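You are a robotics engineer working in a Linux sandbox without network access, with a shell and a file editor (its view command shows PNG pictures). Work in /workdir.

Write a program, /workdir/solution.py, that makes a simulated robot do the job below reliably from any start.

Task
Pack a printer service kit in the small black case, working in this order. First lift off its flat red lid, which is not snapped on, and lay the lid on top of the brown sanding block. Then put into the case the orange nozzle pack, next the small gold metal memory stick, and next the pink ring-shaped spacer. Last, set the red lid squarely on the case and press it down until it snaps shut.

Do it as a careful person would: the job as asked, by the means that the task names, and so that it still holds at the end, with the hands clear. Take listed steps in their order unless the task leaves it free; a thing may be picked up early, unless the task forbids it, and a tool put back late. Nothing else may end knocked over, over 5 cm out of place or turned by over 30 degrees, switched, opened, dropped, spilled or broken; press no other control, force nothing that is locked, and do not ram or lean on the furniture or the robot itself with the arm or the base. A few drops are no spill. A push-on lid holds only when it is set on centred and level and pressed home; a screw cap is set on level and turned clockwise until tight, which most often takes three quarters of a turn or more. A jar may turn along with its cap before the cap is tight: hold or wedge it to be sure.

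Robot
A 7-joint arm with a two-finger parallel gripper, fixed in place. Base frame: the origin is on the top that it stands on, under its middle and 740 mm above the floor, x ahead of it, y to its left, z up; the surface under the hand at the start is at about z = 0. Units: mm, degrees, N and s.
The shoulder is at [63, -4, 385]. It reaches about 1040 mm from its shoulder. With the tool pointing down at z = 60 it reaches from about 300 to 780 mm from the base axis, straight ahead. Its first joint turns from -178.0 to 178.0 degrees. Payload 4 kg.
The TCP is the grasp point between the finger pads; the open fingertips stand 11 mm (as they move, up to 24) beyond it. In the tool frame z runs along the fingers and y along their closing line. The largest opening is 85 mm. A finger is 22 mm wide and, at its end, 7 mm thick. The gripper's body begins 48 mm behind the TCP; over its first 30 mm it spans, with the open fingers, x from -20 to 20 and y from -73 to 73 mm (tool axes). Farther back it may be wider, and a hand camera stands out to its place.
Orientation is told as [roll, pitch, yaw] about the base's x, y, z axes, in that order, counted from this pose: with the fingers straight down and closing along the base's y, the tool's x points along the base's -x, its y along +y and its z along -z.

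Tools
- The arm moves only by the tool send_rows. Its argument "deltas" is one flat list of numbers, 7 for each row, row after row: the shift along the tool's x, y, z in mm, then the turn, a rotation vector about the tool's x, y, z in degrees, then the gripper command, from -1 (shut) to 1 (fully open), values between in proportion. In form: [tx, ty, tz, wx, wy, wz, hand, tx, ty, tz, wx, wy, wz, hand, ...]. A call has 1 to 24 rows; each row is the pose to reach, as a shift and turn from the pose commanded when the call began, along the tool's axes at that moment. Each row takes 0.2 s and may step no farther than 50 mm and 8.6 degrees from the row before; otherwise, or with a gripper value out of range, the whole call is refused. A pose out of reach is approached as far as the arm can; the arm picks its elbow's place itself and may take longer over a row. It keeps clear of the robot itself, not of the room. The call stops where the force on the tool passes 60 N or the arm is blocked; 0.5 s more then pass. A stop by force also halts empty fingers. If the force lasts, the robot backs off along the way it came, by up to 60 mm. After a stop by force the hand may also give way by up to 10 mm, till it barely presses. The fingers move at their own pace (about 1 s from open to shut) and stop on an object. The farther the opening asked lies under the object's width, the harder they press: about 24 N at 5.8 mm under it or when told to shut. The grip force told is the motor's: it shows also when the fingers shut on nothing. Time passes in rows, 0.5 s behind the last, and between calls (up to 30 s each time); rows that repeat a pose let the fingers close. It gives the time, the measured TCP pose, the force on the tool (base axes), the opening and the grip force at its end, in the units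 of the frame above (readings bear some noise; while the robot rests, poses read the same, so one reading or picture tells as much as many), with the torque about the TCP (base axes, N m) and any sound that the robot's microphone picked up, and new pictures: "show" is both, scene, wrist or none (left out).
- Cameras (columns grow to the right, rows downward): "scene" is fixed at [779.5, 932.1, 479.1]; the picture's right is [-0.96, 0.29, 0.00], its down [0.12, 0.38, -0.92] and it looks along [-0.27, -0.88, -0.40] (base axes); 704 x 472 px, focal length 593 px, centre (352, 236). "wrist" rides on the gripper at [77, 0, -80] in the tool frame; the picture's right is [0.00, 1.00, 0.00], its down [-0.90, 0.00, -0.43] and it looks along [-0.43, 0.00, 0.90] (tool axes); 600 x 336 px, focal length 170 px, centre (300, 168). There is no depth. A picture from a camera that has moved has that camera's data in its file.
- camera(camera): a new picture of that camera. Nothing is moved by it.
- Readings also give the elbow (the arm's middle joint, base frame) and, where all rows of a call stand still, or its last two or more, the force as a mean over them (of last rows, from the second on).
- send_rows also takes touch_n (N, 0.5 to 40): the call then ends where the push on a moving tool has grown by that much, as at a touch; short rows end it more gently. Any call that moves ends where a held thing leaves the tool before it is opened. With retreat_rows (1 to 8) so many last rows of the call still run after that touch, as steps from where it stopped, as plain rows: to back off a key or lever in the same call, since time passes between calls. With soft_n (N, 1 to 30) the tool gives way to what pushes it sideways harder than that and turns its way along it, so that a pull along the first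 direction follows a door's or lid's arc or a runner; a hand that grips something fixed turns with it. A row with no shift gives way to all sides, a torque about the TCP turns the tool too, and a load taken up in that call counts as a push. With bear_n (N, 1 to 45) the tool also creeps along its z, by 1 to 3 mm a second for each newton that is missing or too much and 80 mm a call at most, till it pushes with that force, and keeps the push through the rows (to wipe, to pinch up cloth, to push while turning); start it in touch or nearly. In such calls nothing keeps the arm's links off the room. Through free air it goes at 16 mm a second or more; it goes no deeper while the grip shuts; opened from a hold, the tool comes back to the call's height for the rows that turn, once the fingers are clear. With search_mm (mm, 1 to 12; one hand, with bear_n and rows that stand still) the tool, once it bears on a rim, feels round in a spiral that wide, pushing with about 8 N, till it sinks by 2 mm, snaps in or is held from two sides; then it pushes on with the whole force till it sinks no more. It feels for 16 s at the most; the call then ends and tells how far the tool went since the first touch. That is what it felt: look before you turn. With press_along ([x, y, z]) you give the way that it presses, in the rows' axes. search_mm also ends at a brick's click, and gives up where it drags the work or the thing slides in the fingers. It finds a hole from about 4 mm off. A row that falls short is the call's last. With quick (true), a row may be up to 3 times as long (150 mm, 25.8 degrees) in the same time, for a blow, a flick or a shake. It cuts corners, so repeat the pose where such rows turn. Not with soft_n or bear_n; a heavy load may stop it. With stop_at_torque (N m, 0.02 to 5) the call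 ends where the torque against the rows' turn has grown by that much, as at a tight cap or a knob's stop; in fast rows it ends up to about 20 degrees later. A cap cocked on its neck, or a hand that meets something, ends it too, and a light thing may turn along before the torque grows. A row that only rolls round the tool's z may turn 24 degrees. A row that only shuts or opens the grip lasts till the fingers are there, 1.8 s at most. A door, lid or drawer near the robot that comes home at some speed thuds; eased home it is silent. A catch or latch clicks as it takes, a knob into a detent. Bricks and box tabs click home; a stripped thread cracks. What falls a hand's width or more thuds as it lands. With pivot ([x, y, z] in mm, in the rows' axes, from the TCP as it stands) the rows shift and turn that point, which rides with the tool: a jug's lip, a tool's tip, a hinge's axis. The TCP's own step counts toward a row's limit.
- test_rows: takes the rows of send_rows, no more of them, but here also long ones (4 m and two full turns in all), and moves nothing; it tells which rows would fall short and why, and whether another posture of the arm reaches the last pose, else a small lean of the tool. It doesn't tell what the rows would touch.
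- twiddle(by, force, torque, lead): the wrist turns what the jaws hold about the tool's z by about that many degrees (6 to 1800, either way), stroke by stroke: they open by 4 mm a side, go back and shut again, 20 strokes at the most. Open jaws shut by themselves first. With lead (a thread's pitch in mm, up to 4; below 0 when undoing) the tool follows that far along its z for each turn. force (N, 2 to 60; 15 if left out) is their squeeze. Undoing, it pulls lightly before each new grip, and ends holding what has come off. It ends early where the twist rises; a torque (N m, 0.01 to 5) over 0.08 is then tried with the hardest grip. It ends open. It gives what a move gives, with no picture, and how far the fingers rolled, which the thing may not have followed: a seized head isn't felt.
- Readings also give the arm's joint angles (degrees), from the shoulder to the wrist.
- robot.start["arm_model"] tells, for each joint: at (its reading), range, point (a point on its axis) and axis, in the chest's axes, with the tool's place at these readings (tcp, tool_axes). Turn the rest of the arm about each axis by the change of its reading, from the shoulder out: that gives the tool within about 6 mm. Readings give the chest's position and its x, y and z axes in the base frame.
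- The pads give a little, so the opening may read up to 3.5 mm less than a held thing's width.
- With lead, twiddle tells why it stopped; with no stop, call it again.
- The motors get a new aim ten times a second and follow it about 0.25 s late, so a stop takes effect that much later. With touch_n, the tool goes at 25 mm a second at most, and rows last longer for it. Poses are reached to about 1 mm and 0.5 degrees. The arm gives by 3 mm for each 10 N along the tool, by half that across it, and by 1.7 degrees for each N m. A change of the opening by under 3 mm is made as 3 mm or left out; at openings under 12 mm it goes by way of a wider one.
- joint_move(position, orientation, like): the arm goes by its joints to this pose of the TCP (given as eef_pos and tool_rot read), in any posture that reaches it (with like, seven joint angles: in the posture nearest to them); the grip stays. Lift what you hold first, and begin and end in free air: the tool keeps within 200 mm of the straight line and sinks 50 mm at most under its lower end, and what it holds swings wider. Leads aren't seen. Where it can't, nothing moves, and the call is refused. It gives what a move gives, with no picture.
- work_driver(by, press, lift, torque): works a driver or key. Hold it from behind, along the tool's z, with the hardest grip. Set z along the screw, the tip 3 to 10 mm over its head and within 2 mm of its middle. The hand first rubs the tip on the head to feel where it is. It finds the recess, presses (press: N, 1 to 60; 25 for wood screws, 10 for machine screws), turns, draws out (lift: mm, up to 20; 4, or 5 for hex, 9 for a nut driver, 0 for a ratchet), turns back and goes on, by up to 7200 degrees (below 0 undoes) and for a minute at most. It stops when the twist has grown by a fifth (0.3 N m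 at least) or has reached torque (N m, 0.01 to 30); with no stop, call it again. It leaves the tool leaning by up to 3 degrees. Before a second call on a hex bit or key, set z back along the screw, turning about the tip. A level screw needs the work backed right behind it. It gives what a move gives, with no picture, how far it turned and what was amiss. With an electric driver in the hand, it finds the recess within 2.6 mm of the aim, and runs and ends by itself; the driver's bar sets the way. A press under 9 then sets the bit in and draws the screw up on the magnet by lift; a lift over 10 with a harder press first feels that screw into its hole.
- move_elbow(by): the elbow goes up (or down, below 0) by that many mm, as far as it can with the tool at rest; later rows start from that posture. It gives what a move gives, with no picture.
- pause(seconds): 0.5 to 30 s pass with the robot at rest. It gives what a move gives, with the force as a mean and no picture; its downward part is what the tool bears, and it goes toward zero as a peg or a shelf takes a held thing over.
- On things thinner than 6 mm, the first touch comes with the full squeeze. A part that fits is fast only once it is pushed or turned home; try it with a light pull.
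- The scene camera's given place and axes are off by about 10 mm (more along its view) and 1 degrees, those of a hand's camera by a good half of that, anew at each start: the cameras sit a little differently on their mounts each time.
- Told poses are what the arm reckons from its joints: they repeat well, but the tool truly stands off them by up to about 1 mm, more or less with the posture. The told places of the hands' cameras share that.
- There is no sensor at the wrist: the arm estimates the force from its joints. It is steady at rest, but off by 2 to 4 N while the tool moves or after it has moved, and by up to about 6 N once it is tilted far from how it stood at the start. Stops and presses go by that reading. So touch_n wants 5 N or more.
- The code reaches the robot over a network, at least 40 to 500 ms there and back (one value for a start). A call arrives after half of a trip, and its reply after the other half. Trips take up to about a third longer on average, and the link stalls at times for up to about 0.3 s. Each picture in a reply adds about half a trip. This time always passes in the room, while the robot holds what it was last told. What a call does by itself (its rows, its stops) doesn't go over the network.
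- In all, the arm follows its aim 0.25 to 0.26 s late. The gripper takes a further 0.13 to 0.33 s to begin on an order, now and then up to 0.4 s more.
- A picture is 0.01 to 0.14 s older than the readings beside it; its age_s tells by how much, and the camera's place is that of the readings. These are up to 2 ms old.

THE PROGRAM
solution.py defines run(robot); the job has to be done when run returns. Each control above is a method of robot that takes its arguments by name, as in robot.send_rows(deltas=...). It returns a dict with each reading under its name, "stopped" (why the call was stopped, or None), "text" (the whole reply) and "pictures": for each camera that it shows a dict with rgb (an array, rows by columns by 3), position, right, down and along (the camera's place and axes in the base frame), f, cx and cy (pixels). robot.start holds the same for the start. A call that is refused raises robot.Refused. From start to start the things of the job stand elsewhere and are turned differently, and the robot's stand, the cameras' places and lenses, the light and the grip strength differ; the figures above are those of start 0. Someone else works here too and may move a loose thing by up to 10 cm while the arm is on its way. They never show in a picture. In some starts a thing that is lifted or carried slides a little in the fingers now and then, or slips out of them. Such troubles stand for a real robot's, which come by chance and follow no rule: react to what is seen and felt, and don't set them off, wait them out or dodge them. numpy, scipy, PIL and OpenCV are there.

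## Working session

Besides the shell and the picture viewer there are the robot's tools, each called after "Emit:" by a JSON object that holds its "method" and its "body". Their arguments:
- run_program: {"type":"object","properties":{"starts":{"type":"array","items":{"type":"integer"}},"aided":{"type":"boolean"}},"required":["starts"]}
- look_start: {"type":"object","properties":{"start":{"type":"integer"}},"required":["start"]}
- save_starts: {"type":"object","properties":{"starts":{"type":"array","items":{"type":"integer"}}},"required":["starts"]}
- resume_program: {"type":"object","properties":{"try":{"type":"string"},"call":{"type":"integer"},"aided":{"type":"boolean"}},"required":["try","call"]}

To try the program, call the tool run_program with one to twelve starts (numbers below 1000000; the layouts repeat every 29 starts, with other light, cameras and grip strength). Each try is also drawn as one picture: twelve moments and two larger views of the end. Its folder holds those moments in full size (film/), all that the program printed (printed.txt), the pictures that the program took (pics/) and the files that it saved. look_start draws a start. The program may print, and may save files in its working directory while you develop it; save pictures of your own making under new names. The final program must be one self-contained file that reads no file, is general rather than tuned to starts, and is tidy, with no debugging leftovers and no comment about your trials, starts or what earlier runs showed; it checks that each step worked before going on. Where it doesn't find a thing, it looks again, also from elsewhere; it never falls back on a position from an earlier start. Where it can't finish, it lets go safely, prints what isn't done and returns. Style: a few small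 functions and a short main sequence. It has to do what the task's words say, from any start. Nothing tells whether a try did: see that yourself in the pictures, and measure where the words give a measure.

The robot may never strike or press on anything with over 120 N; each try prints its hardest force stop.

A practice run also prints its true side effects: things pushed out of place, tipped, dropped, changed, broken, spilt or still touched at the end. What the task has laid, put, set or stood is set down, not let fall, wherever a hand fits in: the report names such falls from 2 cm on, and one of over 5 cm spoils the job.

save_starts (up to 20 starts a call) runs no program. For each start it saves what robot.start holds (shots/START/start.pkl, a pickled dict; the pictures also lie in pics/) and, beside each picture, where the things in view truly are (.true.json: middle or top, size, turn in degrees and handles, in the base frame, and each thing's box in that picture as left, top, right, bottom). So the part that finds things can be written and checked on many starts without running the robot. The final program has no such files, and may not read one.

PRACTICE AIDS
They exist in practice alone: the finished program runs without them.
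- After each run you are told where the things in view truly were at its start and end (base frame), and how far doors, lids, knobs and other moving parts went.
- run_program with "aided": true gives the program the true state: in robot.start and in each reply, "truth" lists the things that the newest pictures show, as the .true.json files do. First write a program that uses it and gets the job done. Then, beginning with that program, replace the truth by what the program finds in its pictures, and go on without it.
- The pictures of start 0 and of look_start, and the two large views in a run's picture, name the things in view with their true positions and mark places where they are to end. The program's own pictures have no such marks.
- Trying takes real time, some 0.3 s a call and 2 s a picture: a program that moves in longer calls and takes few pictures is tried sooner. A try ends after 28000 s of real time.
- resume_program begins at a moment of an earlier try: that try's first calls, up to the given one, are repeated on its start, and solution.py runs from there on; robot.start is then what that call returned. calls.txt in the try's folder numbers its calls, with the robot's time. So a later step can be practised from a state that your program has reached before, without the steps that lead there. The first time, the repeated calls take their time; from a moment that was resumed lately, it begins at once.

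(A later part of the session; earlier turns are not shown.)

```bash
cd /workdir && sed -n 1,420p solution.py
```

```text
"""Pack the printer service kit in the black case and snap its red lid shut.

Poses are 4x4 matrices in the base frame (mm). A thing's pose is that of its middle, with x along
its length. Things are found by their colours and measured by fitting their outlines to the edges
in the hand camera's pictures.
"""
from dataclasses import dataclass
from itertools import product

import cv2
import numpy as np
from numpy.linalg import inv, norm
from scipy.optimize import least_squares
from scipy.spatial.transform import Rotation

# A thing can lie on those listed before it.
SIZE = {"case": (110, 60, 60), "block": (110, 62, 30), "lid": (112, 62, 12),
        "pack": (80, 40, 18), "stick": (50, 16, 6), "spacer": (22, 22, 20)}
WALL, FLOOR, RIM = 3, 4, 60     # of the case
IN_OR_ON_CASE = {"lid": [RIM], "pack": [FLOOR, RIM], "stick": [FLOOR], "spacer": [FLOOR]}
PACK_PITCH = 52                 # the fingers don't fit in beside the pack, so it goes in nose first

SHOULDER, UPPER_ARM, FOREARM, HAND = (60, 0, 385), 421, 314, 310
LEFTMOST = 55                   # searches begin no farther left, where the robot's post is in the elbow's way
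OPEN = 85
CLEAR = 85                      # hand and load travel above this height
TOUCH = 6                       # N

FAINT = 0.03                    # edges weaker than this are noise or shadows
SAMPLES = 60                    # points on an outline
LIKELY, SURE, CERTAIN = 0.35, 0.5, 0.75     # scores of a fit
# How far a fit may shift (mm) and turn (degrees) a thing that lies flat, lies anyhow or is held.
FLAT, FREE, HELD = np.array([(30, 30, 0, 0, 0, 30), (30, 30, 10, 10, 10, 30), (2, 2, 0.3, 0.3, 0.3, 3)])
# Where the hand searches from: swing from the bench's middle, distance from the base, roll and lean.
LOOKOUTS = [(0, 480, 0, 25), (0, 380, 0, 0), (22, 480, 70, 25), (0, 700, 0, 25), (22, 380, 45, 25),
            (15, 640, 90, 40), (-18, 480, -70, 25), (-18, 380, -45, 25), (-15, 640, -90, 40)]
# The other ways in which a thing can stand or lean once it has been dropped, as turns from lying flat.
STANCES = {"lid": [(0, 18, 0), (0, 38, 0), (32, 0, 0), (62, 0, 0), (90, 0, 0)],
           "pack": [(90, 0, 0), (0, 90, 0), (0, 25, 0), (0, 52, 0)],
           "stick": [(90, 0, 0)], "spacer": [(90, 0, 0)]}
# Tilts from which a thing settles flat when it is let go.
SETTLING = [(0, 0, 0), (45, 0, 0), (-45, 0, 0)] + [(0, side * tilt, 0) for tilt in (25, 45, 65, 75) for side in (-1, 1)]
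# Leans of the shut fingertips for pressing, each with how far from their middle they touch.
PRESSES = [(0, 0), (0, -9), (0, 9)] + [(side * lean, side * 11) for lean in (10, 25, 40, 55) for side in (-1, 1)]


class Retry(Exception):
    """A step went wrong and has to be begun anew."""


class GiveUp(Exception):
    """The job can't be finished."""


# ---------------------------------------------------------------- geometry

def shift(x=0.0, y=0.0, z=0.0):
    pose = np.eye(4)
    pose[:3, 3] = x, y, z
    return pose


def turn(x=0.0, y=0.0, z=0.0):
    """The turn by a rotation vector in degrees."""
    pose = np.eye(4)
    pose[:3, :3] = cv2.Rodrigues(np.radians([x, y, z]))[0]
    return pose


def nudge(numbers):
    return shift(*numbers[:3]) @ turn(*numbers[3:])


def apply(pose, points):
    return points @ pose[:3, :3].T + pose[:3, 3]


def wrap(angle, period=360):
    return (angle + period / 2) % period - period / 2


def bearing(vector):
    return np.degrees(np.arctan2(vector[1], vector[0]))


def rotation_vector(pose):
    return Rotation.from_matrix(pose[:3, :3]).as_rotvec(degrees=True)


def difference(a, b):
    """The shift and rotation vector that lead from one pose to another, in the axes of the first."""
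    change = inv(a) @ b
    return np.r_[change[:3, 3], rotation_vector(change)]


def tilt_to(direction):
    """The rotation vector that tilts straight down to that direction."""
    axis = np.cross((0, 0, -1), direction)
    return axis / max(norm(axis), 1e-9) * np.degrees(np.arctan2(norm(axis), -direction[2]))


def close(a, b, distance, angle):
    return norm(a[:3, 3] - b[:3, 3]) < distance and norm(rotation_vector(inv(a) @ b)) < angle


def lowest(pose, size):
    return pose[2, 3] - np.abs(pose[2, :3]) @ size / 2


def highest(pose, size):
    return 2 * pose[2, 3] - lowest(pose, size)


def upended(pose):
    return np.abs(pose[2, :3]).argmax() != 2


def upright(name, pose):
    """The thing's pose and size with its axes renamed, so that z points up and x along the longer side."""
    up = np.abs(pose[2, :3]).argmax()
    order = [*np.delete(range(3), up), up]
    frame = pose[:, order + [3]] * (1, 1, np.sign(pose[2, up]), 1)
    frame[:3, 1] = np.cross(frame[:3, 2], frame[:3, 0])
    return frame, np.take(SIZE[name], order)


def resting(name, pose, z):
    return shift(z=z - lowest(pose, SIZE[name])) @ pose


def lying_flat(name, pose, z):
    return resting(name, shift(*pose[:3, 3]) @ turn(z=bearing(pose[:, 0])), z)


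def box(x, y, z):
    """A box, as pose and size, from its spans along the axes."""
    spans = np.array([x, y, z], float)
    return shift(*spans.mean(1)), np.abs(spans[:, 1] - spans[:, 0])


def moved(pose, boxes, margin=0):
    return [(pose @ place, np.add(size, 2 * margin)) for place, size in boxes]


def solid(name, pose):
    """The thing as boxes; the case is its four walls."""
    if name != "case":
        return [(pose, SIZE[name])]
    x, y, z = np.array(SIZE[name]) / 2
    return moved(pose, [box((side * x, side * (x - WALL)), (-y, y), (-z, z)) for side in (-1, 1)]
                 + [box((-x, x), (side * y, side * (y - WALL)), (-z, z)) for side in (-1, 1)])


def gap(boxes, others):
    """Least room between two sets of boxes, by separating axes; negative if they overlap."""
    (a, size_a), (b, size_b) = (map(np.array, zip(*group)) for group in (boxes, others))
    axes_a, axes_b = np.broadcast_arrays(a[:, None, :3, :3].swapaxes(2, 3), b[None, :, :3, :3].swapaxes(2, 3))
    crossed = np.cross(axes_a[:, :, :, None], axes_b[:, :, None]).reshape(len(a), len(b), 9, 3)
    axes = np.concatenate([axes_a, axes_b, crossed / np.maximum(norm(crossed, axis=3, keepdims=True), 1e-6)], 2)
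    between = np.abs(np.einsum("abki,abi->abk", axes, a[:, None, :3, 3] - b[None, :, :3, 3]))
    half_a = np.einsum("abkj,aj->abk", np.abs(axes @ axes_a.swapaxes(2, 3)), size_a / 2)
    half_b = np.einsum("abkj,bj->abk", np.abs(axes @ axes_b.swapaxes(2, 3)), size_b / 2)
    return np.where(norm(axes, axis=3) > 0.5, between - half_a - half_b, -np.inf).max(2).min()


# ---------------------------------------------------------------- the arm

def pointing_down(heading=0.0, lean=0.0):
    """Tool turn with the camera on the side of heading and the fingertips leaning that way."""
    return turn(z=heading) @ turn(y=-lean) @ turn(x=180)


def fingertip(opening):
    """How far the fingertips stand beyond the TCP; they swing on 57.5 mm links."""
    return np.sqrt(57.5 ** 2 - (opening / 2 - 5.5) ** 2) - 33


def hand_boxes(opening):
    """The hand in the tool frame: two fingertips, two fingers, two knuckles, links, wrist and camera."""
    tip, half, links = fingertip(opening), opening / 2, 62 + opening / 7
    fingers = [box((-wide, wide), (side * half, side * (half + thick)), (tip - end, tip - start))
               for wide, thick, start, end in ((11, 7, 0, 6.5), (11, 13.5, 6.5, 39), (20, 32, 39, 66))
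               for side in (-1, 1)]
    return fingers + [box((-20, 20), (-links, links), (-100, -48)),
                      box((-58, 42), (-42, 42), (-300, -72)),
                      box((40, 100), (-20, 20), (-150, -68))]


def tool_at(joints):
    a, b, c, d, e, f, g = joints
    elbow = shift(*SHOULDER) @ turn(z=a) @ turn(y=b) @ turn(z=-c) @ shift(z=UPPER_ARM)
    return elbow @ turn(y=d) @ shift(z=FOREARM) @ turn(z=-e) @ turn(y=f) @ turn(z=180 - g) @ shift(z=HAND)


def posture(tool, like=np.zeros(7)):
    """The joint angles for a tool pose, with the elbow straight up and the wrist as near as may be to like."""
    wrist = apply(tool, np.array([0, 0, -HAND])) - SHOULDER
    bend = np.arccos(np.clip((wrist @ wrist - UPPER_ARM ** 2 - FOREARM ** 2) / (2 * UPPER_ARM * FOREARM), -1, 1))
    pitch = np.arccos(wrist[2] / norm(wrist)) - np.arctan2(FOREARM * np.sin(bend), UPPER_ARM + FOREARM * np.cos(bend))
    swing, pitch, bend = bearing(wrist), np.degrees(pitch), np.degrees(bend)
    rest = turn(y=-pitch - bend) @ turn(z=-swing) @ tool
    side = wrap(bearing(rest[:, 2]) + like[4], 180) - like[4]
    rest = turn(z=-side) @ rest
    flex = np.degrees(np.arctan2(rest[0, 2], rest[2, 2]))
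    return np.array([swing, pitch, 0, bend, -side, flex, wrap(180 - bearing((turn(y=-flex) @ rest)[:, 0]))])


def strain(tool):
    """How near a tool pose takes the joints to their limits and the post; infinite if it is out of reach."""
    joints = posture(tool)
    bend, _, flex, roll = np.abs(joints[3:])
    if not 22 < bend < 142 or flex > 110 or roll > 160:
        return np.inf
    return (max(0, joints[0] - 88) / 4 + max(0, 42 - bend, bend - 136) / 7 + max(0, 12 - flex) / 12
            + roll / 200 + max(0, roll - 115) / 15)


class Arm:
    """Moves to poses in the base frame and keeps the newest readings."""

    def __init__(self, robot):
        self.robot = robot
        self.opening = OPEN
        self.asked = OPEN       # the opening last asked for
        self.load = None        # name of the held thing and its pose in the tool frame
        self.taken_at = None
        self.dropped = set()
        self.blocked = 0        # how often the arm has run into something
        self.snapped = False
        self.note(robot.start)

    def note(self, reply):
        """Keep the readings; True if something stopped the tool."""
        closed_by = self.opening - reply["grip_width"]
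        self.opening, self.joints = reply["grip_width"], np.array(reply["joint angles"])
        self.tool = shift(*reply["eef_pos"])
        self.tool[:3, :3] = Rotation.from_euler("xyz", reply["tool_rot"], degrees=True).as_matrix() * (-1, 1, -1)
        self.snapped |= "snap" in str(reply.get("heard"))
        if self.load and (self.opening < 3 or closed_by > 14 or "left the tool" in str(reply["stopped"])):
            name, self.load = self.load[0], None
            self.dropped.add(name)
            raise Retry(f"the {name} slipped out")
        return bool(reply["stopped"])

    def move(self, goal, step=20, rows=2, **options):
        """Go in a straight line; True if something stopped the tool."""
        numbers = difference(self.tool, goal)
        rows = int(np.clip(np.ceil(max(norm(numbers[:3]) / step, norm(numbers[3:]) / 5)), rows, 24))
        deltas = [[*numbers * (k + 1) / rows, 2 * self.asked / OPEN - 1] for k in range(rows)]
        return self.note(self.robot.send_rows(deltas=np.ravel(deltas).tolist(), **options))

    def feel(self, goal):
        """Move gently; True if the tool touched something. The force reading can jump, so an early touch is tested."""
        touched = self.move(goal, step=4, touch_n=TOUCH)
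        return touched and (close(self.tool, goal, 12, 10) or self.move(goal, step=4, touch_n=TOUCH))

    def grip(self, opening):
        self.asked = min(opening, OPEN)
        self.move(self.tool)

    def headroom(self, tool):
        parts = hand_boxes(self.opening) + (solid(*self.load) if self.load else [])
        return min(lowest(*part) for part in moved(tool, parts)) - CLEAR

    def above(self, tool):
        """The pose straight over this one in which hand and load clear everything on the bench."""
        return shift(z=max(0, -self.headroom(tool))) @ tool

    def rise(self, extra=0):
        goal = shift(z=extra) @ self.above(self.tool)
        if not close(self.tool, goal, 3, 1) and self.move(goal, step=15):
            raise Retry("the hand was stopped on its way up")

    def swing(self, tool, joints, halvings=4):
        """Go by the joints, so that the elbow stays up.

        A way is halved if it is long or sags, or if it flips the wrist or swings wide with a load.
        """
        way = np.linspace(self.joints, joints, 9)
        halfway, turns = self.above(tool_at(way[4])), np.abs(joints - self.joints)
        awkward = turns[:6].max() > 60 or min(self.headroom(tool_at(j)) for j in way) < -7
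        if self.load:
            inward = (((self.tool + tool) / 2 - halfway) @ self.load[1])[:2, 3]
            awkward |= joints[5] * self.joints[5] < 0 and turns.max() > 32
            if strain(shift(*inward) @ halfway) < np.inf:
                halfway, awkward = shift(*inward) @ halfway, awkward or norm(inward) > 30
        if halvings and awkward:
            self.swing(halfway, posture(halfway, way[4]), halvings - 1)
            return self.swing(tool, joints, halvings - 1)
        angles = Rotation.from_matrix(tool[:3, :3] * (-1, 1, -1)).as_euler("xyz", degrees=True)
        try:
            stopped = self.note(self.robot.joint_move(position=tool[:3, 3].tolist(), orientation=angles.tolist(),
                                                      like=joints.tolist()))
        except self.robot.Refused:
            stopped = self.move(tool)
        if stopped:
            self.blocked += 1
            self.rise(50)
            raise (Retry if self.blocked < 3 else GiveUp)("the hand was stopped on its way")

    def travel(self, goal):
        """Go over the things on the bench to the pose above goal."""
        self.rise()
        self.swing(self.above(goal), posture(self.above(goal)))


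# ---------------------------------------------------------------- seeing

def rounded(size, corner, edge):
    """Points that span a box with rounded corners and edges."""
    angles = np.radians(np.arange(7.5, 360, 15))
    ring = np.c_[np.cos(angles), np.sin(angles)]
    core = np.sign(ring) * (np.array(size[:2]) / 2 - corner)
    return np.vstack([np.c_[core + (corner - edge + edge * np.cos(a)) * ring,
                            np.full(len(ring), side * (size[2] / 2 - edge + edge * np.sin(a)))]
                      for side in (-1, 1) for a in np.radians([0, 30, 60, 90])])


def top_points(points):
    """Points spread over the top face of a shape."""
    low, high = points.min(0), points.max(0)
    return np.array([(low + high) / 2 + (high - low) * (share * np.cos(a), share * np.sin(a), 0.5)
                     for share in (0.28, 0.4) for a in np.radians(range(0, 360, 24))])


def disc(radius, x, z):
    return rounded((2 * radius, 2 * radius, 0), radius, 0) + (x, 0, z)


# Each thing as the convex parts whose outlines show, the coloured body first. Holes count twice.
PARTS = {"case": [rounded(SIZE["case"], 4, 2)],
         "block": [rounded(SIZE["block"], 4, 4)],
         "lid": [rounded(SIZE["lid"], 3.5, 3.5)],
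         "pack": [rounded(SIZE["pack"], 1, 0.8)],
         "stick": [np.minimum(rounded((50, 16, 0), 8, 0) + (0, 0, 3), 13), rounded((12, 12, 0), 0.5, 0) + (19, 0, 2),
                   disc(3.6, -17, 3), disc(3.6, -17, 3)],
         "spacer": [rounded(SIZE["spacer"], 11, 1), disc(3.2, 0, 10), disc(3.2, 0, 10)]}
TOP = {name: top_points(parts[0]) for name, parts in PARTS.items()}
STICK_ON_EDGE = [np.minimum(rounded((50, 16, 5), 8, 0.5), 13), rounded((12, 12, 4.5), 0.5, 0.5) + (19, 0, 0)]


def parts_of(name, pose):
    return STICK_ON_EDGE if name == "stick" and upended(pose) else PARTS[name]


def unscreened(eye, points, boxes):
    """Which of the points can be seen from eye past the boxes."""
    seen = np.ones(len(points), bool)
    for pose, size in boxes:
        start = apply(inv(pose), eye)
        reach = (np.outer((-0.5, 0.5), size)[:, None] - start) / (apply(inv(pose), points) - start + 1e-9)
        seen &= np.maximum(reach.min(0).max(1), 0) > np.minimum(reach.max(0).min(1), 0.98)
    return seen


def sample(image, pixels):
    grid = pixels.reshape(-1, pixels.shape[-2], 2).astype(np.float32)
    return cv2.remap(image, grid, None, cv2.INTER_LINEAR).reshape(pixels.shape[:-1] + image.shape[2:])


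def edge_map(rgb):
    """Squared colour gradient with its angle doubled, so that both polarities count alike."""
    channels = cv2.GaussianBlur(rgb, (0, 0), 0.7) @ np.float32([[0.6, 0.7, -1.5], [0.6, 0, 3], [0.6, -0.7, -1.5]])
    gradient = (cv2.Scharr(channels, -1, 1, 0) + 1j * cv2.Scharr(channels, -1, 0, 1)) / 32
    squared = (gradient ** 2).sum(2) / (cv2.GaussianBlur(rgb, (0, 0), 8).mean(2) + 40) ** 2
    return np.dstack([squared.real, squared.imag]).astype(np.float32)


def table_tint(tint, smooth):
    """The table is the warmest and lightest of the large plain areas without a strong colour."""
    plain = tint[:, smooth & (abs(tint[0] - 0.14) < 0.26) & (abs(tint[1] + 0.15) < 0.22) & (tint[2] > 4.3)]
    if not plain.size:
        return 0.16, -0.16, 5.1
    rank = plain[0] - plain[1] + plain[2] / 2
    return np.median(plain[:, rank > np.percentile(rank, 85) - 0.3], 1)


def colour_masks(rgb, smooth):
    """Where each thing's colours show. They are taken relative to the table's, which undoes the colour cast."""
    log = np.log(cv2.GaussianBlur(rgb, (0, 0), 0.8) + 8)
    tint = np.array([log[..., 0] - log[..., 1], log[..., 2] - log[..., 1], log.max(2)])
    red, blue, light = tint - np.reshape(table_tint(tint, smooth), (3, 1, 1))
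    glare = (light > 0.08) & ((abs(red + 0.15) < 0.1) & (red + blue < 0.03) | (rgb.min(2) > 235))
    orange = (red > 0.15) & (blue < 0.1 - 0.6 * red) & (light > -1)
    green = (abs(red + 0.17) < 0.1) & (blue < -0.15)
    return {"lid": (red > 0.35) & (blue < 0.12) & (blue > 0.1 - 0.45 * red),
            "case": light < -1.1,
            "block": (abs(red - 0.12) < 0.08) & (abs(blue + 0.27) < 0.11) & ~smooth,
            "pack": orange | green | glare,
            "stick": (abs(red + 0.07) < 0.13) & (abs(red + blue + 0.17) < 0.11) & (light > -0.9) | glare,
            "spacer": (red > 0.2) & (blue > 0.12),
            "bare": smooth & (abs(red + blue) < 0.1) & (abs(red) < 0.15) & (light > -1.3)}


class View:
    """A picture with its camera's pose; the parts that show the hand are blanked out."""

    def __init__(self, picture, mount, hand):
        axes = np.array([picture["right"], picture["down"], picture["along"]]).T
        self.camera = shift(*picture["position"]) @ turn(*Rotation.from_matrix(axes).as_rotvec(degrees=True)) @ mount
        self.f, self.centre = picture["f"], np.array([picture["cx"], picture["cy"]]) - 0.5
        rgb = picture["rgb"].astype(np.float32)
        grid = np.dstack(np.meshgrid(np.arange(0.5, rgb.shape[1], 2), np.arange(0.5, rgb.shape[0], 2)))
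        far = self.camera[:3, 3] + 10 * self.rays(grid.reshape(-1, 2))
        clear = unscreened(self.camera[:3, 3], far, hand).reshape(grid.shape[:2]).astype(np.float32)
        self.clear = cv2.erode(cv2.resize(clear, rgb.shape[1::-1]), np.ones((5, 5)), borderValue=0)
        self.edges = edge_map(rgb) * self.clear[..., None]
        smooth = cv2.blur(norm(self.edges, axis=2), (5, 5)) < FAINT ** 2
        self.masks = {name: mask * self.clear for name, mask in colour_masks(rgb, smooth).items()}

    def rays(self, pixels):
        return np.c_[pixels - self.centre, np.full(len(pixels), self.f)] @ self.camera[:3, :3].T

    def at_height(self, pixels, z):
        rays = self.rays(pixels)
        return self.camera[:3, 3] + rays * (z - self.camera[2, 3]) / np.minimum(rays[:, 2:], -1)

    def project(self, points, mount=np.eye(4)):
        local = apply(inv(self.camera @ mount), points)
        return self.centre + self.f * local[..., :2] / np.maximum(local[..., 2:], 1)
```

Emit:
{"method": "run_program", "body": {"starts": [304,305,306,307,308,309,310,311,312,313,314,315]}}

```text
start 304: the program ran to its end; ended at 328 s after 175 calls; force stops 0; side effects: none; picture: runs/070_start304/film.png
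truly, at the start (base frame, mm): fuse case lid middle [378.0, 184.0, 67.0], turned 159.0 degrees; sanding block middle [547.0, 140.0, 15.0], turned -89.0 degrees; nozzle pack middle [566.0, 395.0, 9.0], turned 103.0 degrees; fuse case middle [379.0, 184.0, 30.0], turned 159.0 degrees; metal memory stick middle [132.0, 309.0, 3.0], turned 81.0 degrees; pink printed spacer middle [424.0, 399.0, 10.0], turned -171.0 degrees; sponge middle [250.0, 200.0, 16.0]
truly, at the end (base frame, mm): fuse case lid middle [378.0, 183.0, 67.0], turned 159.0 degrees; sanding block middle [547.0, 140.0, 15.0], turned -89.0 degrees; fuse case middle [378.0, 184.0, 30.0], turned 159.0 degrees; sponge middle [250.0, 200.0, 16.0]; tweezer leaf middle [437.0, 14.0, 4.0], turned to -0.0 degrees (shut 0.0, open 4.0); steel tweezers middle [434.0, 20.0, 4.0], turned 166.0 degrees; grey printed bracket middle [490.0, -52.0, 18.0], turned -32.0 degrees; wire brush middle [300.0, -68.0, 20.0], turned -179.0 degrees; pink printed cube middle [588.0, 12.0, 13.0], turned 116.0 degrees; blue printed gear middle [585.0, -50.0, 10.0], turned 79.0 degrees; cross screwdriver middle [480.0, -120.0, 15.0], turned -178.0 degrees; blue printed hook middle [651.0, -23.0, 8.0], turned -106.0 degrees; pliers middle [259.0, -162.0, 8.0], turned 180.0 degrees; green printed cube middle [710.0, 35.0, 13.0], turned -143.0 degrees; microfibre cloth middle [23.0, 105.0, 3.0], its own corners [[174.0, 272.0, 3.0], [-142.0, 255.0, 4.0], [-128.0, -61.0, 3.0], [190.0, -46.0, 5.0]], 100% lying open; stuck first layer middle [750.0, 190.0, 9.0], turned 180.0 degrees
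truly, parts that move: tweezer leaf turns from 0 (shut) to 4 (open) degrees: -0 at the start, -0 to -0 on the way, -0 at the end
Trying again: the stick slipped out.
Trying again: the fingers missed the spacer.
Trying again: the spacer has moved.

start 305: the program ran to its end; ended at 321 s after 174 calls; force stops 0; side effects: none; picture: runs/070_start305/film.png
truly, at the start (base frame, mm): fuse case lid middle [449.0, 281.0, 67.0], turned 180.0 degrees; sanding block middle [528.0, 112.0, 15.0], turned -10.0 degrees; nozzle pack middle [447.0, 370.0, 9.0], turned -131.0 degrees; fuse case middle [450.0, 281.0, 30.0], turned 180.0 degrees; metal memory stick middle [345.0, 182.0, 3.0], turned -56.0 degrees; pink printed spacer middle [237.0, 388.0, 10.0], turned -34.0 degrees; sponge middle [250.0, 150.0, 16.0]
truly, at the end (base frame, mm): fuse case lid middle [449.0, 282.0, 66.0], turned -180.0 degrees; sanding block middle [529.0, 112.0, 15.0], turned -10.0 degrees; fuse case middle [449.0, 282.0, 30.0], turned -180.0 degrees; sponge middle [250.0, 150.0, 16.0]; steel tweezers middle [434.0, -30.0, 4.0], turned 166.0 degrees; tweezer leaf middle [437.0, -36.0, 4.0], turned to -0.0 degrees (shut 0.0, open 4.0); stuck first layer middle [750.0, 140.0, 9.0], turned 180.0 degrees; spare build plate middle [750.0, 140.0, 3.0], turned 180.0 degrees; pink printed cube middle [588.0, -38.0, 13.0], turned 116.0 degrees; grey printed bracket middle [490.0, -102.0, 18.0], turned -32.0 degrees; ruler middle [750.0, 35.0, 2.0], turned 180.0 degrees; green printed cube middle [710.0, -15.0, 13.0], turned -143.0 degrees; blue printed gear middle [585.0, -100.0, 10.0], turned 79.0 degrees; blue printed hook middle [651.0, -73.0, 8.0], turned -106.0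 degrees
truly, parts that move: tweezer leaf turns from 0 (shut) to 4 (open) degrees: -0 at the start, -0 to -0 on the way, -0 at the end
Trying again: the pack slipped out.
Trying again: the fingers missed the stick.
Trying again: the stick has moved.

start 306: the program ran to its end; ended at 445 s after 225 calls; force stops 0; side effects: none; picture: runs/070_start306/film.png
truly, at the start (base frame, mm): fuse case lid middle [449.0, 348.0, 67.0], turned 180.0 degrees; sanding block middle [376.0, 160.0, 15.0], turned 121.0 degrees; nozzle pack middle [576.0, 305.0, 9.0], turned 78.0 degrees; fuse case middle [450.0, 348.0, 30.0], turned 180.0 degrees; metal memory stick middle [237.0, 403.0, 3.0], turned -49.0 degrees; pink printed spacer middle [499.0, 521.0, 10.0], turned 46.0 degrees; steel tweezers middle [434.0, 20.0, 4.0], turned 166.0 degrees; tweezer leaf middle [437.0, 14.0, 4.0], turned to -0.0 degrees (shut 0.0, open 4.0); sponge middle [250.0, 200.0, 16.0]; pink printed cube middle [588.0, 12.0, 13.0], turned 116.0 degrees; grey printed bracket middle [490.0, -52.0, 18.0], turned -32.0 degrees; blue printed gear middle [585.0, -50.0, 10.0], turned 79.0 degrees; wire brush middle [300.0, -68.0, 20.0], turned -179.0 degrees; cross screwdriver middle [480.0, -120.0, 15.0], turned -178.0 degrees; blue printed hook middle [651.0, -23.0, 8.0], turned -106.0 degrees; green printed cube middle [710.0, 35.0, 13.0], turned -143.0 degrees
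truly, at the end (base frame, mm): fuse case lid middle [450.0, 351.0, 66.0], turned 0.0 degrees; sanding block middle [376.0, 160.0, 15.0], turned 121.0 degrees; fuse case middle [451.0, 348.0, 30.0], turned -180.0 degrees; sponge middle [250.0, 200.0, 16.0]; steel tweezers middle [434.0, 20.0, 4.0], turned 166.0 degrees; tweezer leaf middle [437.0, 14.0, 4.0], turned to -0.0 degrees (shut 0.0, open 4.0); stuck first layer middle [750.0, 190.0, 9.0], turned 180.0 degrees; spare build plate middle [750.0, 190.0, 3.0], turned 180.0 degrees; pink printed cube middle [588.0, 12.0, 13.0], turned 116.0 degrees; grey printed bracket middle [490.0, -52.0, 18.0], turned -32.0 degrees; ruler middle [750.0, 85.0, 2.0], turned 180.0 degrees; green printed cube middle [710.0, 35.0, 13.0], turned -143.0 degrees
truly, parts that move: tweezer leaf turns from 0 (shut) to 4 (open) degrees: -0 at the start, -0 to -0 on the way, -0 at the end
Trying again: the pack isn't in its place.
Trying again: the pack had to be moved first.
Trying again: the spacer slipped out.

start 307: the program ran to its end; ended at 359 s after 178 calls; force stops 0; side effects: none; picture: runs/070_start307/film.png
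truly, at the start (base frame, mm): fuse case lid middle [378.0, 236.0, 67.0], turned 43.0 degrees; sanding block middle [415.0, 87.0, 15.0], turned 95.0 degrees; nozzle pack middle [517.0, 104.0, 9.0], turned -169.0 degrees; fuse case middle [377.0, 235.0, 30.0], turned 43.0 degrees; metal memory stick middle [140.0, 326.0, 3.0], turned -94.0 degrees; pink printed spacer middle [152.0, 425.0, 10.0], turned 106.0 degrees; pink printed cube middle [588.0, -38.0, 13.0], turned 116.0 degrees; grey printed bracket middle [490.0, -102.0, 18.0], turned -32.0 degrees; blue printed gear middle [585.0, -100.0, 10.0], turned 79.0 degrees; cross screwdriver middle [480.0, -170.0, 15.0], turned -178.0 degrees; steel tweezers middle [434.0, -30.0, 4.0], turned 166.0 degrees; blue printed hook middle [651.0, -73.0, 8.0], turned -106.0 degrees; tweezer leaf middle [437.0, -36.0, 4.0], turned to -0.0 degrees (shut 0.0, open 4.0); hex key middle [670.0, -165.0, 3.0], turned -175.0 degrees; white printed spacer middle [698.0, -116.0, 10.0], turned 42.0 degrees; green printed cube middle [710.0, -15.0, 13.0], turned -143.0 degrees
truly, at the end (base frame, mm): fuse case lid middle [378.0, 235.0, 67.0], turned 43.0 degrees; sanding block middle [416.0, 87.0, 15.0], turned 95.0 degrees; fuse case middle [378.0, 235.0, 30.0], turned 43.0 degrees; sponge middle [250.0, 150.0, 16.0]; tweezer leaf middle [437.0, -36.0, 4.0], turned to -0.0 degrees (shut 0.0, open 4.0); steel tweezers middle [434.0, -30.0, 4.0], turned 166.0 degrees; pink printed cube middle [588.0, -38.0, 13.0], turned 116.0 degrees; grey printed bracket middle [490.0, -102.0, 18.0], turned -32.0 degrees; wire brush middle [300.0, -118.0, 20.0], turned -179.0 degrees; stuck first layer middle [750.0, 140.0, 9.0], turned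 180.0 degrees; spare build plate middle [750.0, 140.0, 3.0], turned 180.0 degrees; blue printed gear middle [585.0, -100.0, 10.0], turned 79.0 degrees; microfibre cloth middle [23.0, 55.0, 3.0], its own corners [[173.0, 222.0, 3.0], [-142.0, 205.0, 4.0], [-128.0, -111.0, 3.0], [190.0, -96.0, 5.0]], 100% lying open; green printed cube middle [710.0, -15.0, 13.0], turned -143.0 degrees
truly, parts that move: tweezer leaf turns from 0 (shut) to 4 (open) degrees: -0 at the start, -0 to -0 on the way, -0 at the end
Trying again: the fingers missed the stick.
Trying again: the stick has moved.
Trying again: the stick slipped out.

start 308: the program ran to its end; ended at 303 s after 172 calls; force stops 0; side effects: none; picture: runs/070_start308/film.png
truly, at the start (base frame, mm): fuse case lid middle [500.0, 236.0, 67.0], turned 65.0 degrees; sanding block middle [381.0, 142.0, 15.0], turned 100.0 degrees; nozzle pack middle [645.0, 449.0, 9.0], turned -170.0 degrees; fuse case middle [500.0, 235.0, 30.0], turned 65.0 degrees; metal memory stick middle [482.0, 363.0, 3.0], turned 58.0 degrees; pink printed spacer middle [236.0, 243.0, 10.0], turned 23.0 degrees; cross screwdriver middle [480.0, -170.0, 15.0], turned -178.0 degrees; grey printed bracket middle [490.0, -102.0, 18.0], turned -32.0 degrees; blue printed gear middle [585.0, -100.0, 10.0], turned 79.0 degrees; pink printed cube middle [588.0, -38.0, 13.0], turned 116.0 degrees; steel tweezers middle [434.0, -30.0, 4.0], turned 166.0 degrees; tweezer leaf middle [437.0, -36.0, 4.0], turned to -0.0 degrees (shut 0.0, open 4.0); blue printed hook middle [651.0, -73.0, 8.0], turned -106.0 degrees; hex key middle [670.0, -165.0, 3.0], turned -175.0 degrees; white printed spacer middle [698.0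, -116.0, 10.0], turned 42.0 degrees; parts bin middle [465.0, -335.0, 63.0], turned 180.0 degrees
truly, at the end (base frame, mm): fuse case lid middle [502.0, 236.0, 67.0], turned 66.0 degrees; sanding block middle [381.0, 142.0, 15.0], turned 100.0 degrees; fuse case middle [502.0, 236.0, 30.0], turned 65.0 degrees; sponge middle [250.0, 150.0, 16.0]; stuck first layer middle [750.0, 140.0, 9.0], turned 180.0 degrees; spare build plate middle [750.0, 140.0, 3.0], turned 180.0 degrees; steel tweezers middle [434.0, -30.0, 4.0], turned 166.0 degrees; tweezer leaf middle [437.0, -36.0, 4.0], turned to -0.0 degrees (shut 0.0, open 4.0); pink printed cube middle [588.0, -38.0, 13.0], turned 116.0 degrees; ruler middle [750.0, 35.0, 2.0], turned 180.0 degrees; green printed cube middle [710.0, -15.0, 13.0], turned -143.0 degrees; grey printed bracket middle [490.0, -102.0, 18.0], turned -32.0 degrees; blue printed hook middle [651.0, -73.0, 8.0], turned -106.0 degrees; blue printed gear middle [585.0, -100.0, 10.0], turned 79.0 degrees; orange printed gear middle [765.0, -50.0, 10.0], turned 180.0 degrees; white printed spacer middle [698.0, -116.0, 10.0], turned 42.0 degrees
truly, parts that move: tweezer leaf turns from 0 (shut) to 4 (open) degrees: -0 at the start, -0 to -0 on the way, -0 at the end
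Trying again: the pack slipped out.

start 309: the program ran to its end; ended at 275 s after 153 calls; force stops 0; side effects: none; picture: runs/070_start309/film.png
truly, at the start (base frame, mm): fuse case lid middle [376.0, 202.0, 67.0], turned 90.0 degrees; sanding block middle [516.0, 289.0, 15.0], turned -50.0 degrees; nozzle pack middle [875.0, 335.0, 9.0], turned -173.0 degrees; fuse case middle [376.0, 201.0, 30.0], turned 90.0 degrees; metal memory stick middle [378.0, 453.0, 3.0], turned 28.0 degrees; pink printed spacer middle [437.0, 389.0, 10.0], turned -158.0 degrees; sponge middle [250.0, 200.0, 16.0]; tweezer leaf middle [437.0, 14.0, 4.0], turned to -0.0 degrees (shut 0.0, open 4.0); steel tweezers middle [434.0, 20.0, 4.0], turned 166.0 degrees
truly, at the end (base frame, mm): fuse case lid middle [376.0, 201.0, 66.0], turned 90.0 degrees; sanding block middle [516.0, 289.0, 15.0], turned -50.0 degrees; fuse case middle [376.0, 201.0, 30.0], turned 90.0 degrees; sponge middle [250.0, 200.0, 16.0]; tweezer leaf middle [437.0, 14.0, 4.0], turned to -0.0 degrees (shut 0.0, open 4.0); steel tweezers middle [434.0, 20.0, 4.0], turned 166.0 degrees; grey printed bracket middle [490.0, -52.0, 18.0], turned -32.0 degrees; pink printed cube middle [588.0, 12.0, 13.0], turned 116.0 degrees; wire brush middle [300.0, -68.0, 20.0], turned -179.0 degrees; blue printed gear middle [585.0, -50.0, 10.0], turned 79.0 degrees; cross screwdriver middle [480.0, -120.0, 15.0], turned -178.0 degrees; blue printed hook middle [651.0, -23.0, 8.0], turned -106.0 degrees; microfibre cloth middle [23.0, 105.0, 3.0], its own corners [[174.0, 272.0, 3.0], [-142.0, 255.0, 4.0], [-128.0, -61.0, 3.0], [190.0, -46.0, 5.0]], 100% lying open; green printed cube middle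 [710.0, 35.0, 13.0], turned -143.0 degrees; pliers middle [259.0, -162.0, 8.0], turned 180.0 degrees; stuck first layer middle [750.0, 190.0, 9.0], turned 180.0 degrees
truly, parts that move: tweezer leaf turns from 0 (shut) to 4 (open) degrees: -0 at the start, -0 to -0 on the way, -0 at the end

start 310: the program ran to its end; ended at 253 s after 149 calls; force stops 0; side effects: none; picture: runs/070_start310/film.png
truly, at the start (base frame, mm): fuse case lid middle [465.0, 214.0, 67.0], turned 9.0 degrees; sanding block middle [472.0, 125.0, 15.0], turned 0.0 degrees; nozzle pack middle [443.0, 355.0, 9.0], turned -144.0 degrees; fuse case middle [465.0, 214.0, 30.0], turned 9.0 degrees; metal memory stick middle [253.0, 450.0, 3.0], turned 138.0 degrees; pink printed spacer middle [332.0, 305.0, 10.0], turned -180.0 degrees; sponge middle [200.0, 150.0, 16.0]; steel tweezers middle [384.0, -30.0, 4.0], turned 166.0 degrees; tweezer leaf middle [387.0, -36.0, 4.0], turned to -0.0 degrees (shut 0.0, open 4.0); stuck first layer middle [700.0, 140.0, 9.0], turned 180.0 degrees; spare build plate middle [700.0, 140.0, 3.0], turned 180.0 degrees
truly, at the end (base frame, mm): fuse case lid middle [464.0, 214.0, 67.0], turned 9.0 degrees; sanding block middle [473.0, 125.0, 15.0], turned 0.0 degrees; fuse case middle [464.0, 214.0, 30.0], turned 9.0 degrees; stuck first layer middle [700.0, 140.0, 9.0], turned 180.0 degrees; spare build plate middle [700.0, 140.0, 3.0], turned 180.0 degrees; steel tweezers middle [384.0, -30.0, 4.0], turned 166.0 degrees; pink printed cube middle [538.0, -38.0, 13.0], turned 116.0 degrees; tweezer leaf middle [387.0, -36.0, 4.0], turned to -0.0 degrees (shut 0.0, open 4.0); sponge middle [200.0, 150.0, 16.0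]; green printed cube middle [660.0, -15.0, 13.0], turned -143.0 degrees; ruler middle [700.0, 35.0, 2.0], turned 180.0 degrees; grey printed bracket middle [440.0, -102.0, 18.0], turned -32.0 degrees; blue printed hook middle [601.0, -73.0, 8.0], turned -106.0 degrees; blue printed gear middle [535.0, -100.0, 10.0], turned 79.0 degrees; white printed spacer middle [648.0, -116.0, 10.0], turned 42.0 degrees; cross screwdriver middle [430.0, -170.0, 15.0], turned -178.0 degrees
truly, parts that move: tweezer leaf turns from 0 (shut) to 4 (open) degrees: -0 at the start, -0 to -0 on the way, -0 at the end
Trying again: the stick slipped out.

start 311: the program ran to its end; ended at 299 s after 149 calls; force stops 0; side effects: none; picture: runs/070_start311/film.png
truly, at the start (base frame, mm): fuse case lid middle [449.0, 361.0, 67.0], turned 180.0 degrees; sanding block middle [466.0, 179.0, 15.0], turned 112.0 degrees; nozzle pack middle [746.0, 490.0, 9.0], turned -111.0 degrees; fuse case middle [450.0, 361.0, 30.0], turned 180.0 degrees; metal memory stick middle [333.0, 313.0, 3.0], turned -159.0 degrees; pink printed spacer middle [310.0, 382.0, 10.0], turned 93.0 degrees
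truly, at the end (base frame, mm): fuse case lid middle [451.0, 364.0, 67.0], turned -180.0 degrees; sanding block middle [466.0, 179.0, 15.0], turned 112.0 degrees; fuse case middle [451.0, 363.0, 30.0], turned -180.0 degrees; sponge middle [250.0, 200.0, 16.0]; stuck first layer middle [750.0, 190.0, 9.0], turned 180.0 degrees; steel tweezers middle [434.0, 20.0, 4.0], turned 166.0 degrees; spare build plate middle [750.0, 190.0, 3.0], turned 180.0 degrees; tweezer leaf middle [437.0, 14.0, 4.0], turned to -0.0 degrees (shut 0.0, open 4.0); pink printed cube middle [588.0, 12.0, 13.0], turned 116.0 degrees; grey printed bracket middle [490.0, -52.0, 18.0], turned -32.0 degrees; ruler middle [750.0, 85.0, 2.0], turned 180.0 degrees
truly, parts that move: tweezer leaf turns from 0 (shut) to 4 (open) degrees: -0 at the start, -0 to -0 on the way, -0 at the end

start 312: the program ran to its end; ended at 372 s after 197 calls; force stops 0; side effects: none; picture: runs/070_start312/film.png
truly, at the start (base frame, mm): fuse case lid middle [430.0, -313.0, 67.0], turned 155.0 degrees; sanding block middle [166.0, -221.0, 15.0], turned 116.0 degrees; nozzle pack middle [654.0, -118.0, 9.0], turned 50.0 degrees; fuse case middle [430.0, -313.0, 30.0], turned 155.0 degrees; metal memory stick middle [226.0, 208.0, 3.0], turned -7.0 degrees; pink printed spacer middle [514.0, -265.0, 10.0], turned -5.0 degrees; sponge middle [247.0, -106.0, 16.0]
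truly, at the end (base frame, mm): fuse case lid middle [430.0, -313.0, 67.0], turned 156.0 degrees; sanding block middle [166.0, -221.0, 15.0], turned 116.0 degrees; fuse case middle [430.0, -313.0, 30.0], turned 155.0 degrees; pink printed cube middle [354.0, -478.0, 13.0], turned 71.0 degrees; steel tweezers middle [250.0, -363.0, 4.0], turned 121.0 degrees; tweezer leaf middle [249.0, -370.0, 4.0], turned to -0.0 degrees (shut 0.0, open 4.0); spare build plate middle [594.0, -467.0, 3.0], turned 135.0 degrees; green printed cube middle [456.0, -548.0, 13.0], turned 172.0 degrees; grey printed bracket middle [239.0, -454.0, 18.0], turned -77.0 degrees; blue printed gear middle [308.0, -520.0, 10.0], turned 34.0 degrees; blue printed hook middle [373.0, -547.0, 8.0], turned -151.0 degrees; ruler middle [520.0, -541.0, 2.0], turned 135.0 degrees; sponge middle [247.0, -106.0, 16.0]; white printed spacer middle [376.0, -611.0, 10.0], turned -3.0 degrees; orange printed gear middle [470.0, -612.0, 10.0], turned 135.0 degrees; cross screwdriver middle [184.0, -495.0, 15.0], turned 137.0 degrees
truly, parts that move: tweezer leaf turns from 0 (shut) to 4 (open) degrees: -0 at the start, -0 to -0 on the way, -0 at the end; sliding caliper jaw slides from 0 (shut) to 150 (open) mm: 21 at the start, 21 to 21 on the way, 21 at the end
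Trying again: the pack slipped out.
Trying again: the fingers missed the stick.
Trying again: the stick has moved.

start 313: the program ran to its end; ended at 336 s after 170 calls; force stops 0; side effects: none; picture: runs/070_start313/film.png
truly, at the start (base frame, mm): fuse case lid middle [449.0, 294.0, 67.0], turned 180.0 degrees; sanding block middle [382.0, 120.0, 15.0], turned 90.0 degrees; nozzle pack middle [823.0, 342.0, 9.0], turned -135.0 degrees; fuse case middle [450.0, 294.0, 30.0], turned 180.0 degrees; metal memory stick middle [405.0, 368.0, 3.0], turned -23.0 degrees; pink printed spacer middle [240.0, 365.0, 10.0], turned 43.0 degrees; pink printed cube middle [588.0, -38.0, 13.0], turned 116.0 degrees; steel tweezers middle [434.0, -30.0, 4.0], turned 166.0 degrees; tweezer leaf middle [437.0, -36.0, 4.0], turned to -0.0 degrees (shut 0.0, open 4.0); stuck first layer middle [750.0, 140.0, 9.0], turned 180.0 degrees; spare build plate middle [750.0, 140.0, 3.0], turned 180.0 degrees; green printed cube middle [710.0, -15.0, 13.0], turned -143.0 degrees; grey printed bracket middle [490.0, -102.0, 18.0], turned -32.0 degrees; sponge middle [250.0, 150.0, 16.0]; blue printed gear middle [585.0, -100.0, 10.0], turned 79.0 degrees; blue printed hook middle [651.0, -73.0, 8.0], turned -106.0 degrees
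truly, at the end (base frame, mm): fuse case lid middle [449.0, 294.0, 67.0], turned 180.0 degrees; sanding block middle [382.0, 120.0, 15.0], turned 90.0 degrees; fuse case middle [448.0, 294.0, 30.0], turned 180.0 degrees; sponge middle [250.0, 150.0, 16.0]; steel tweezers middle [434.0, -30.0, 4.0], turned 166.0 degrees; tweezer leaf middle [437.0, -36.0, 4.0], turned to -0.0 degrees (shut 0.0, open 4.0); stuck first layer middle [750.0, 140.0, 9.0], turned 180.0 degrees; spare build plate middle [750.0, 140.0, 3.0], turned 180.0 degrees; pink printed cube middle [588.0, -38.0, 13.0], turned 116.0 degrees; grey printed bracket middle [490.0, -102.0, 18.0], turned -32.0 degrees; ruler middle [750.0, 35.0, 2.0], turned 180.0 degrees; green printed cube middle [710.0, -15.0, 13.0], turned -143.0 degrees
truly, parts that move: tweezer leaf turns from 0 (shut) to 4 (open) degrees: -0 at the start, -0 to -0 on the way, -0 at the end
Trying again: the pack slipped out.

start 314: the program ran to its end; ended at 281 s after 146 calls; force stops 0; side effects: none; picture: runs/070_start314/film.png
truly, at the start (base frame, mm): fuse case lid middle [399.0, 344.0, 67.0], turned 180.0 degrees; sanding block middle [385.0, 268.0, 15.0], turned -2.0 degrees; nozzle pack middle [562.0, 307.0, 9.0], turned 155.0 degrees; fuse case middle [400.0, 344.0, 30.0], turned 180.0 degrees; metal memory stick middle [148.0, 347.0, 3.0], turned -62.0 degrees; pink printed spacer middle [598.0, 466.0, 10.0], turned -146.0 degrees; pink printed cube middle [538.0, 12.0, 13.0], turned 116.0 degrees; steel tweezers middle [384.0, 20.0, 4.0], turned 166.0 degrees; tweezer leaf middle [387.0, 14.0, 4.0], turned to -0.0 degrees (shut 0.0, open 4.0); grey printed bracket middle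 [440.0, -52.0, 18.0], turned -32.0 degrees; blue printed gear middle [535.0, -50.0, 10.0], turned 79.0 degrees; insulating tape middle [230.0, -270.0, 430.0], turned 180.0 degrees; orange filament spool middle [560.0, -330.0, 453.0], turned -140.0 degrees; cross screwdriver middle [430.0, -120.0, 15.0], turned -178.0 degrees; masking tape middle [340.0, -330.0, 433.0], turned 180.0 degrees; blue printed hook middle [601.0, -23.0, 8.0], turned -106.0 degrees
truly, at the end (base frame, mm): fuse case lid middle [400.0, 344.0, 66.0], turned 180.0 degrees; sanding block middle [385.0, 268.0, 15.0], turned -2.0 degrees; fuse case middle [400.0, 344.0, 30.0], turned 180.0 degrees; sponge middle [200.0, 200.0, 16.0]; steel tweezers middle [384.0, 20.0, 4.0], turned 166.0 degrees; tweezer leaf middle [387.0, 14.0, 4.0], turned to -0.0 degrees (shut 0.0, open 4.0); stuck first layer middle [700.0, 190.0, 9.0], turned 180.0 degrees; spare build plate middle [700.0, 190.0, 3.0], turned 180.0 degrees; pink printed cube middle [538.0, 12.0, 13.0], turned 116.0 degrees; grey printed bracket middle [440.0, -52.0, 18.0], turned -32.0 degrees; ruler middle [700.0, 85.0, 2.0], turned 180.0 degrees; green printed cube middle [660.0, 35.0, 13.0], turned -143.0 degrees
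truly, parts that move: tweezer leaf turns from 0 (shut) to 4 (open) degrees: -0 at the start, -0 to -0 on the way, -0 at the end

start 315: the program ran to its end; ended at 310 s after 155 calls; force stops 0; side effects: none; picture: runs/070_start315/film.png
truly, at the start (base frame, mm): fuse case lid middle [125.0, -451.0, 67.0], turned 66.0 degrees; sanding block middle [4.0, -253.0, 15.0], turned -158.0 degrees; nozzle pack middle [271.0, -537.0, 9.0], turned 40.0 degrees; fuse case middle [124.0, -451.0, 30.0], turned 66.0 degrees; metal memory stick middle [307.0, -342.0, 3.0], turned -41.0 degrees; pink printed spacer middle [455.0, -542.0, 10.0], turned -103.0 degrees; sponge middle [150.0, -200.0, 16.0]
truly, at the end (base frame, mm): fuse case lid middle [125.0, -452.0, 66.0], turned 66.0 degrees; sanding block middle [4.0, -253.0, 15.0], turned -158.0 degrees; fuse case middle [125.0, -452.0, 30.0], turned 66.0 degrees; steel tweezers middle [-30.0, -384.0, 4.0], turned 76.0 degrees; tweezer leaf middle [-36.0, -387.0, 4.0], turned to -0.0 degrees (shut 0.0, open 4.0); pink printed cube middle [-38.0, -538.0, 13.0], turned 26.0 degrees; grey printed bracket middle [-102.0, -440.0, 18.0], turned -122.0 degrees; blue printed gear middle [-100.0, -535.0, 10.0], turned -11.0 degrees; sponge middle [150.0, -200.0, 16.0]; spare build plate middle [140.0, -700.0, 3.0], turned 90.0 degrees; ruler middle [35.0, -700.0, 2.0], turned 90.0 degrees; cross screwdriver middle [-170.0, -430.0, 15.0], turned 92.0 degrees; wire brush middle [-118.0, -250.0, 20.0], turned 91.0 degrees; pliers middle [-212.0, -209.0, 8.0], turned 90.0 degrees
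truly, parts that move: tweezer leaf turns from 0 (shut) to 4 (open) degrees: -0 at the start, -0 to -0 on the way, -0 at the end
```

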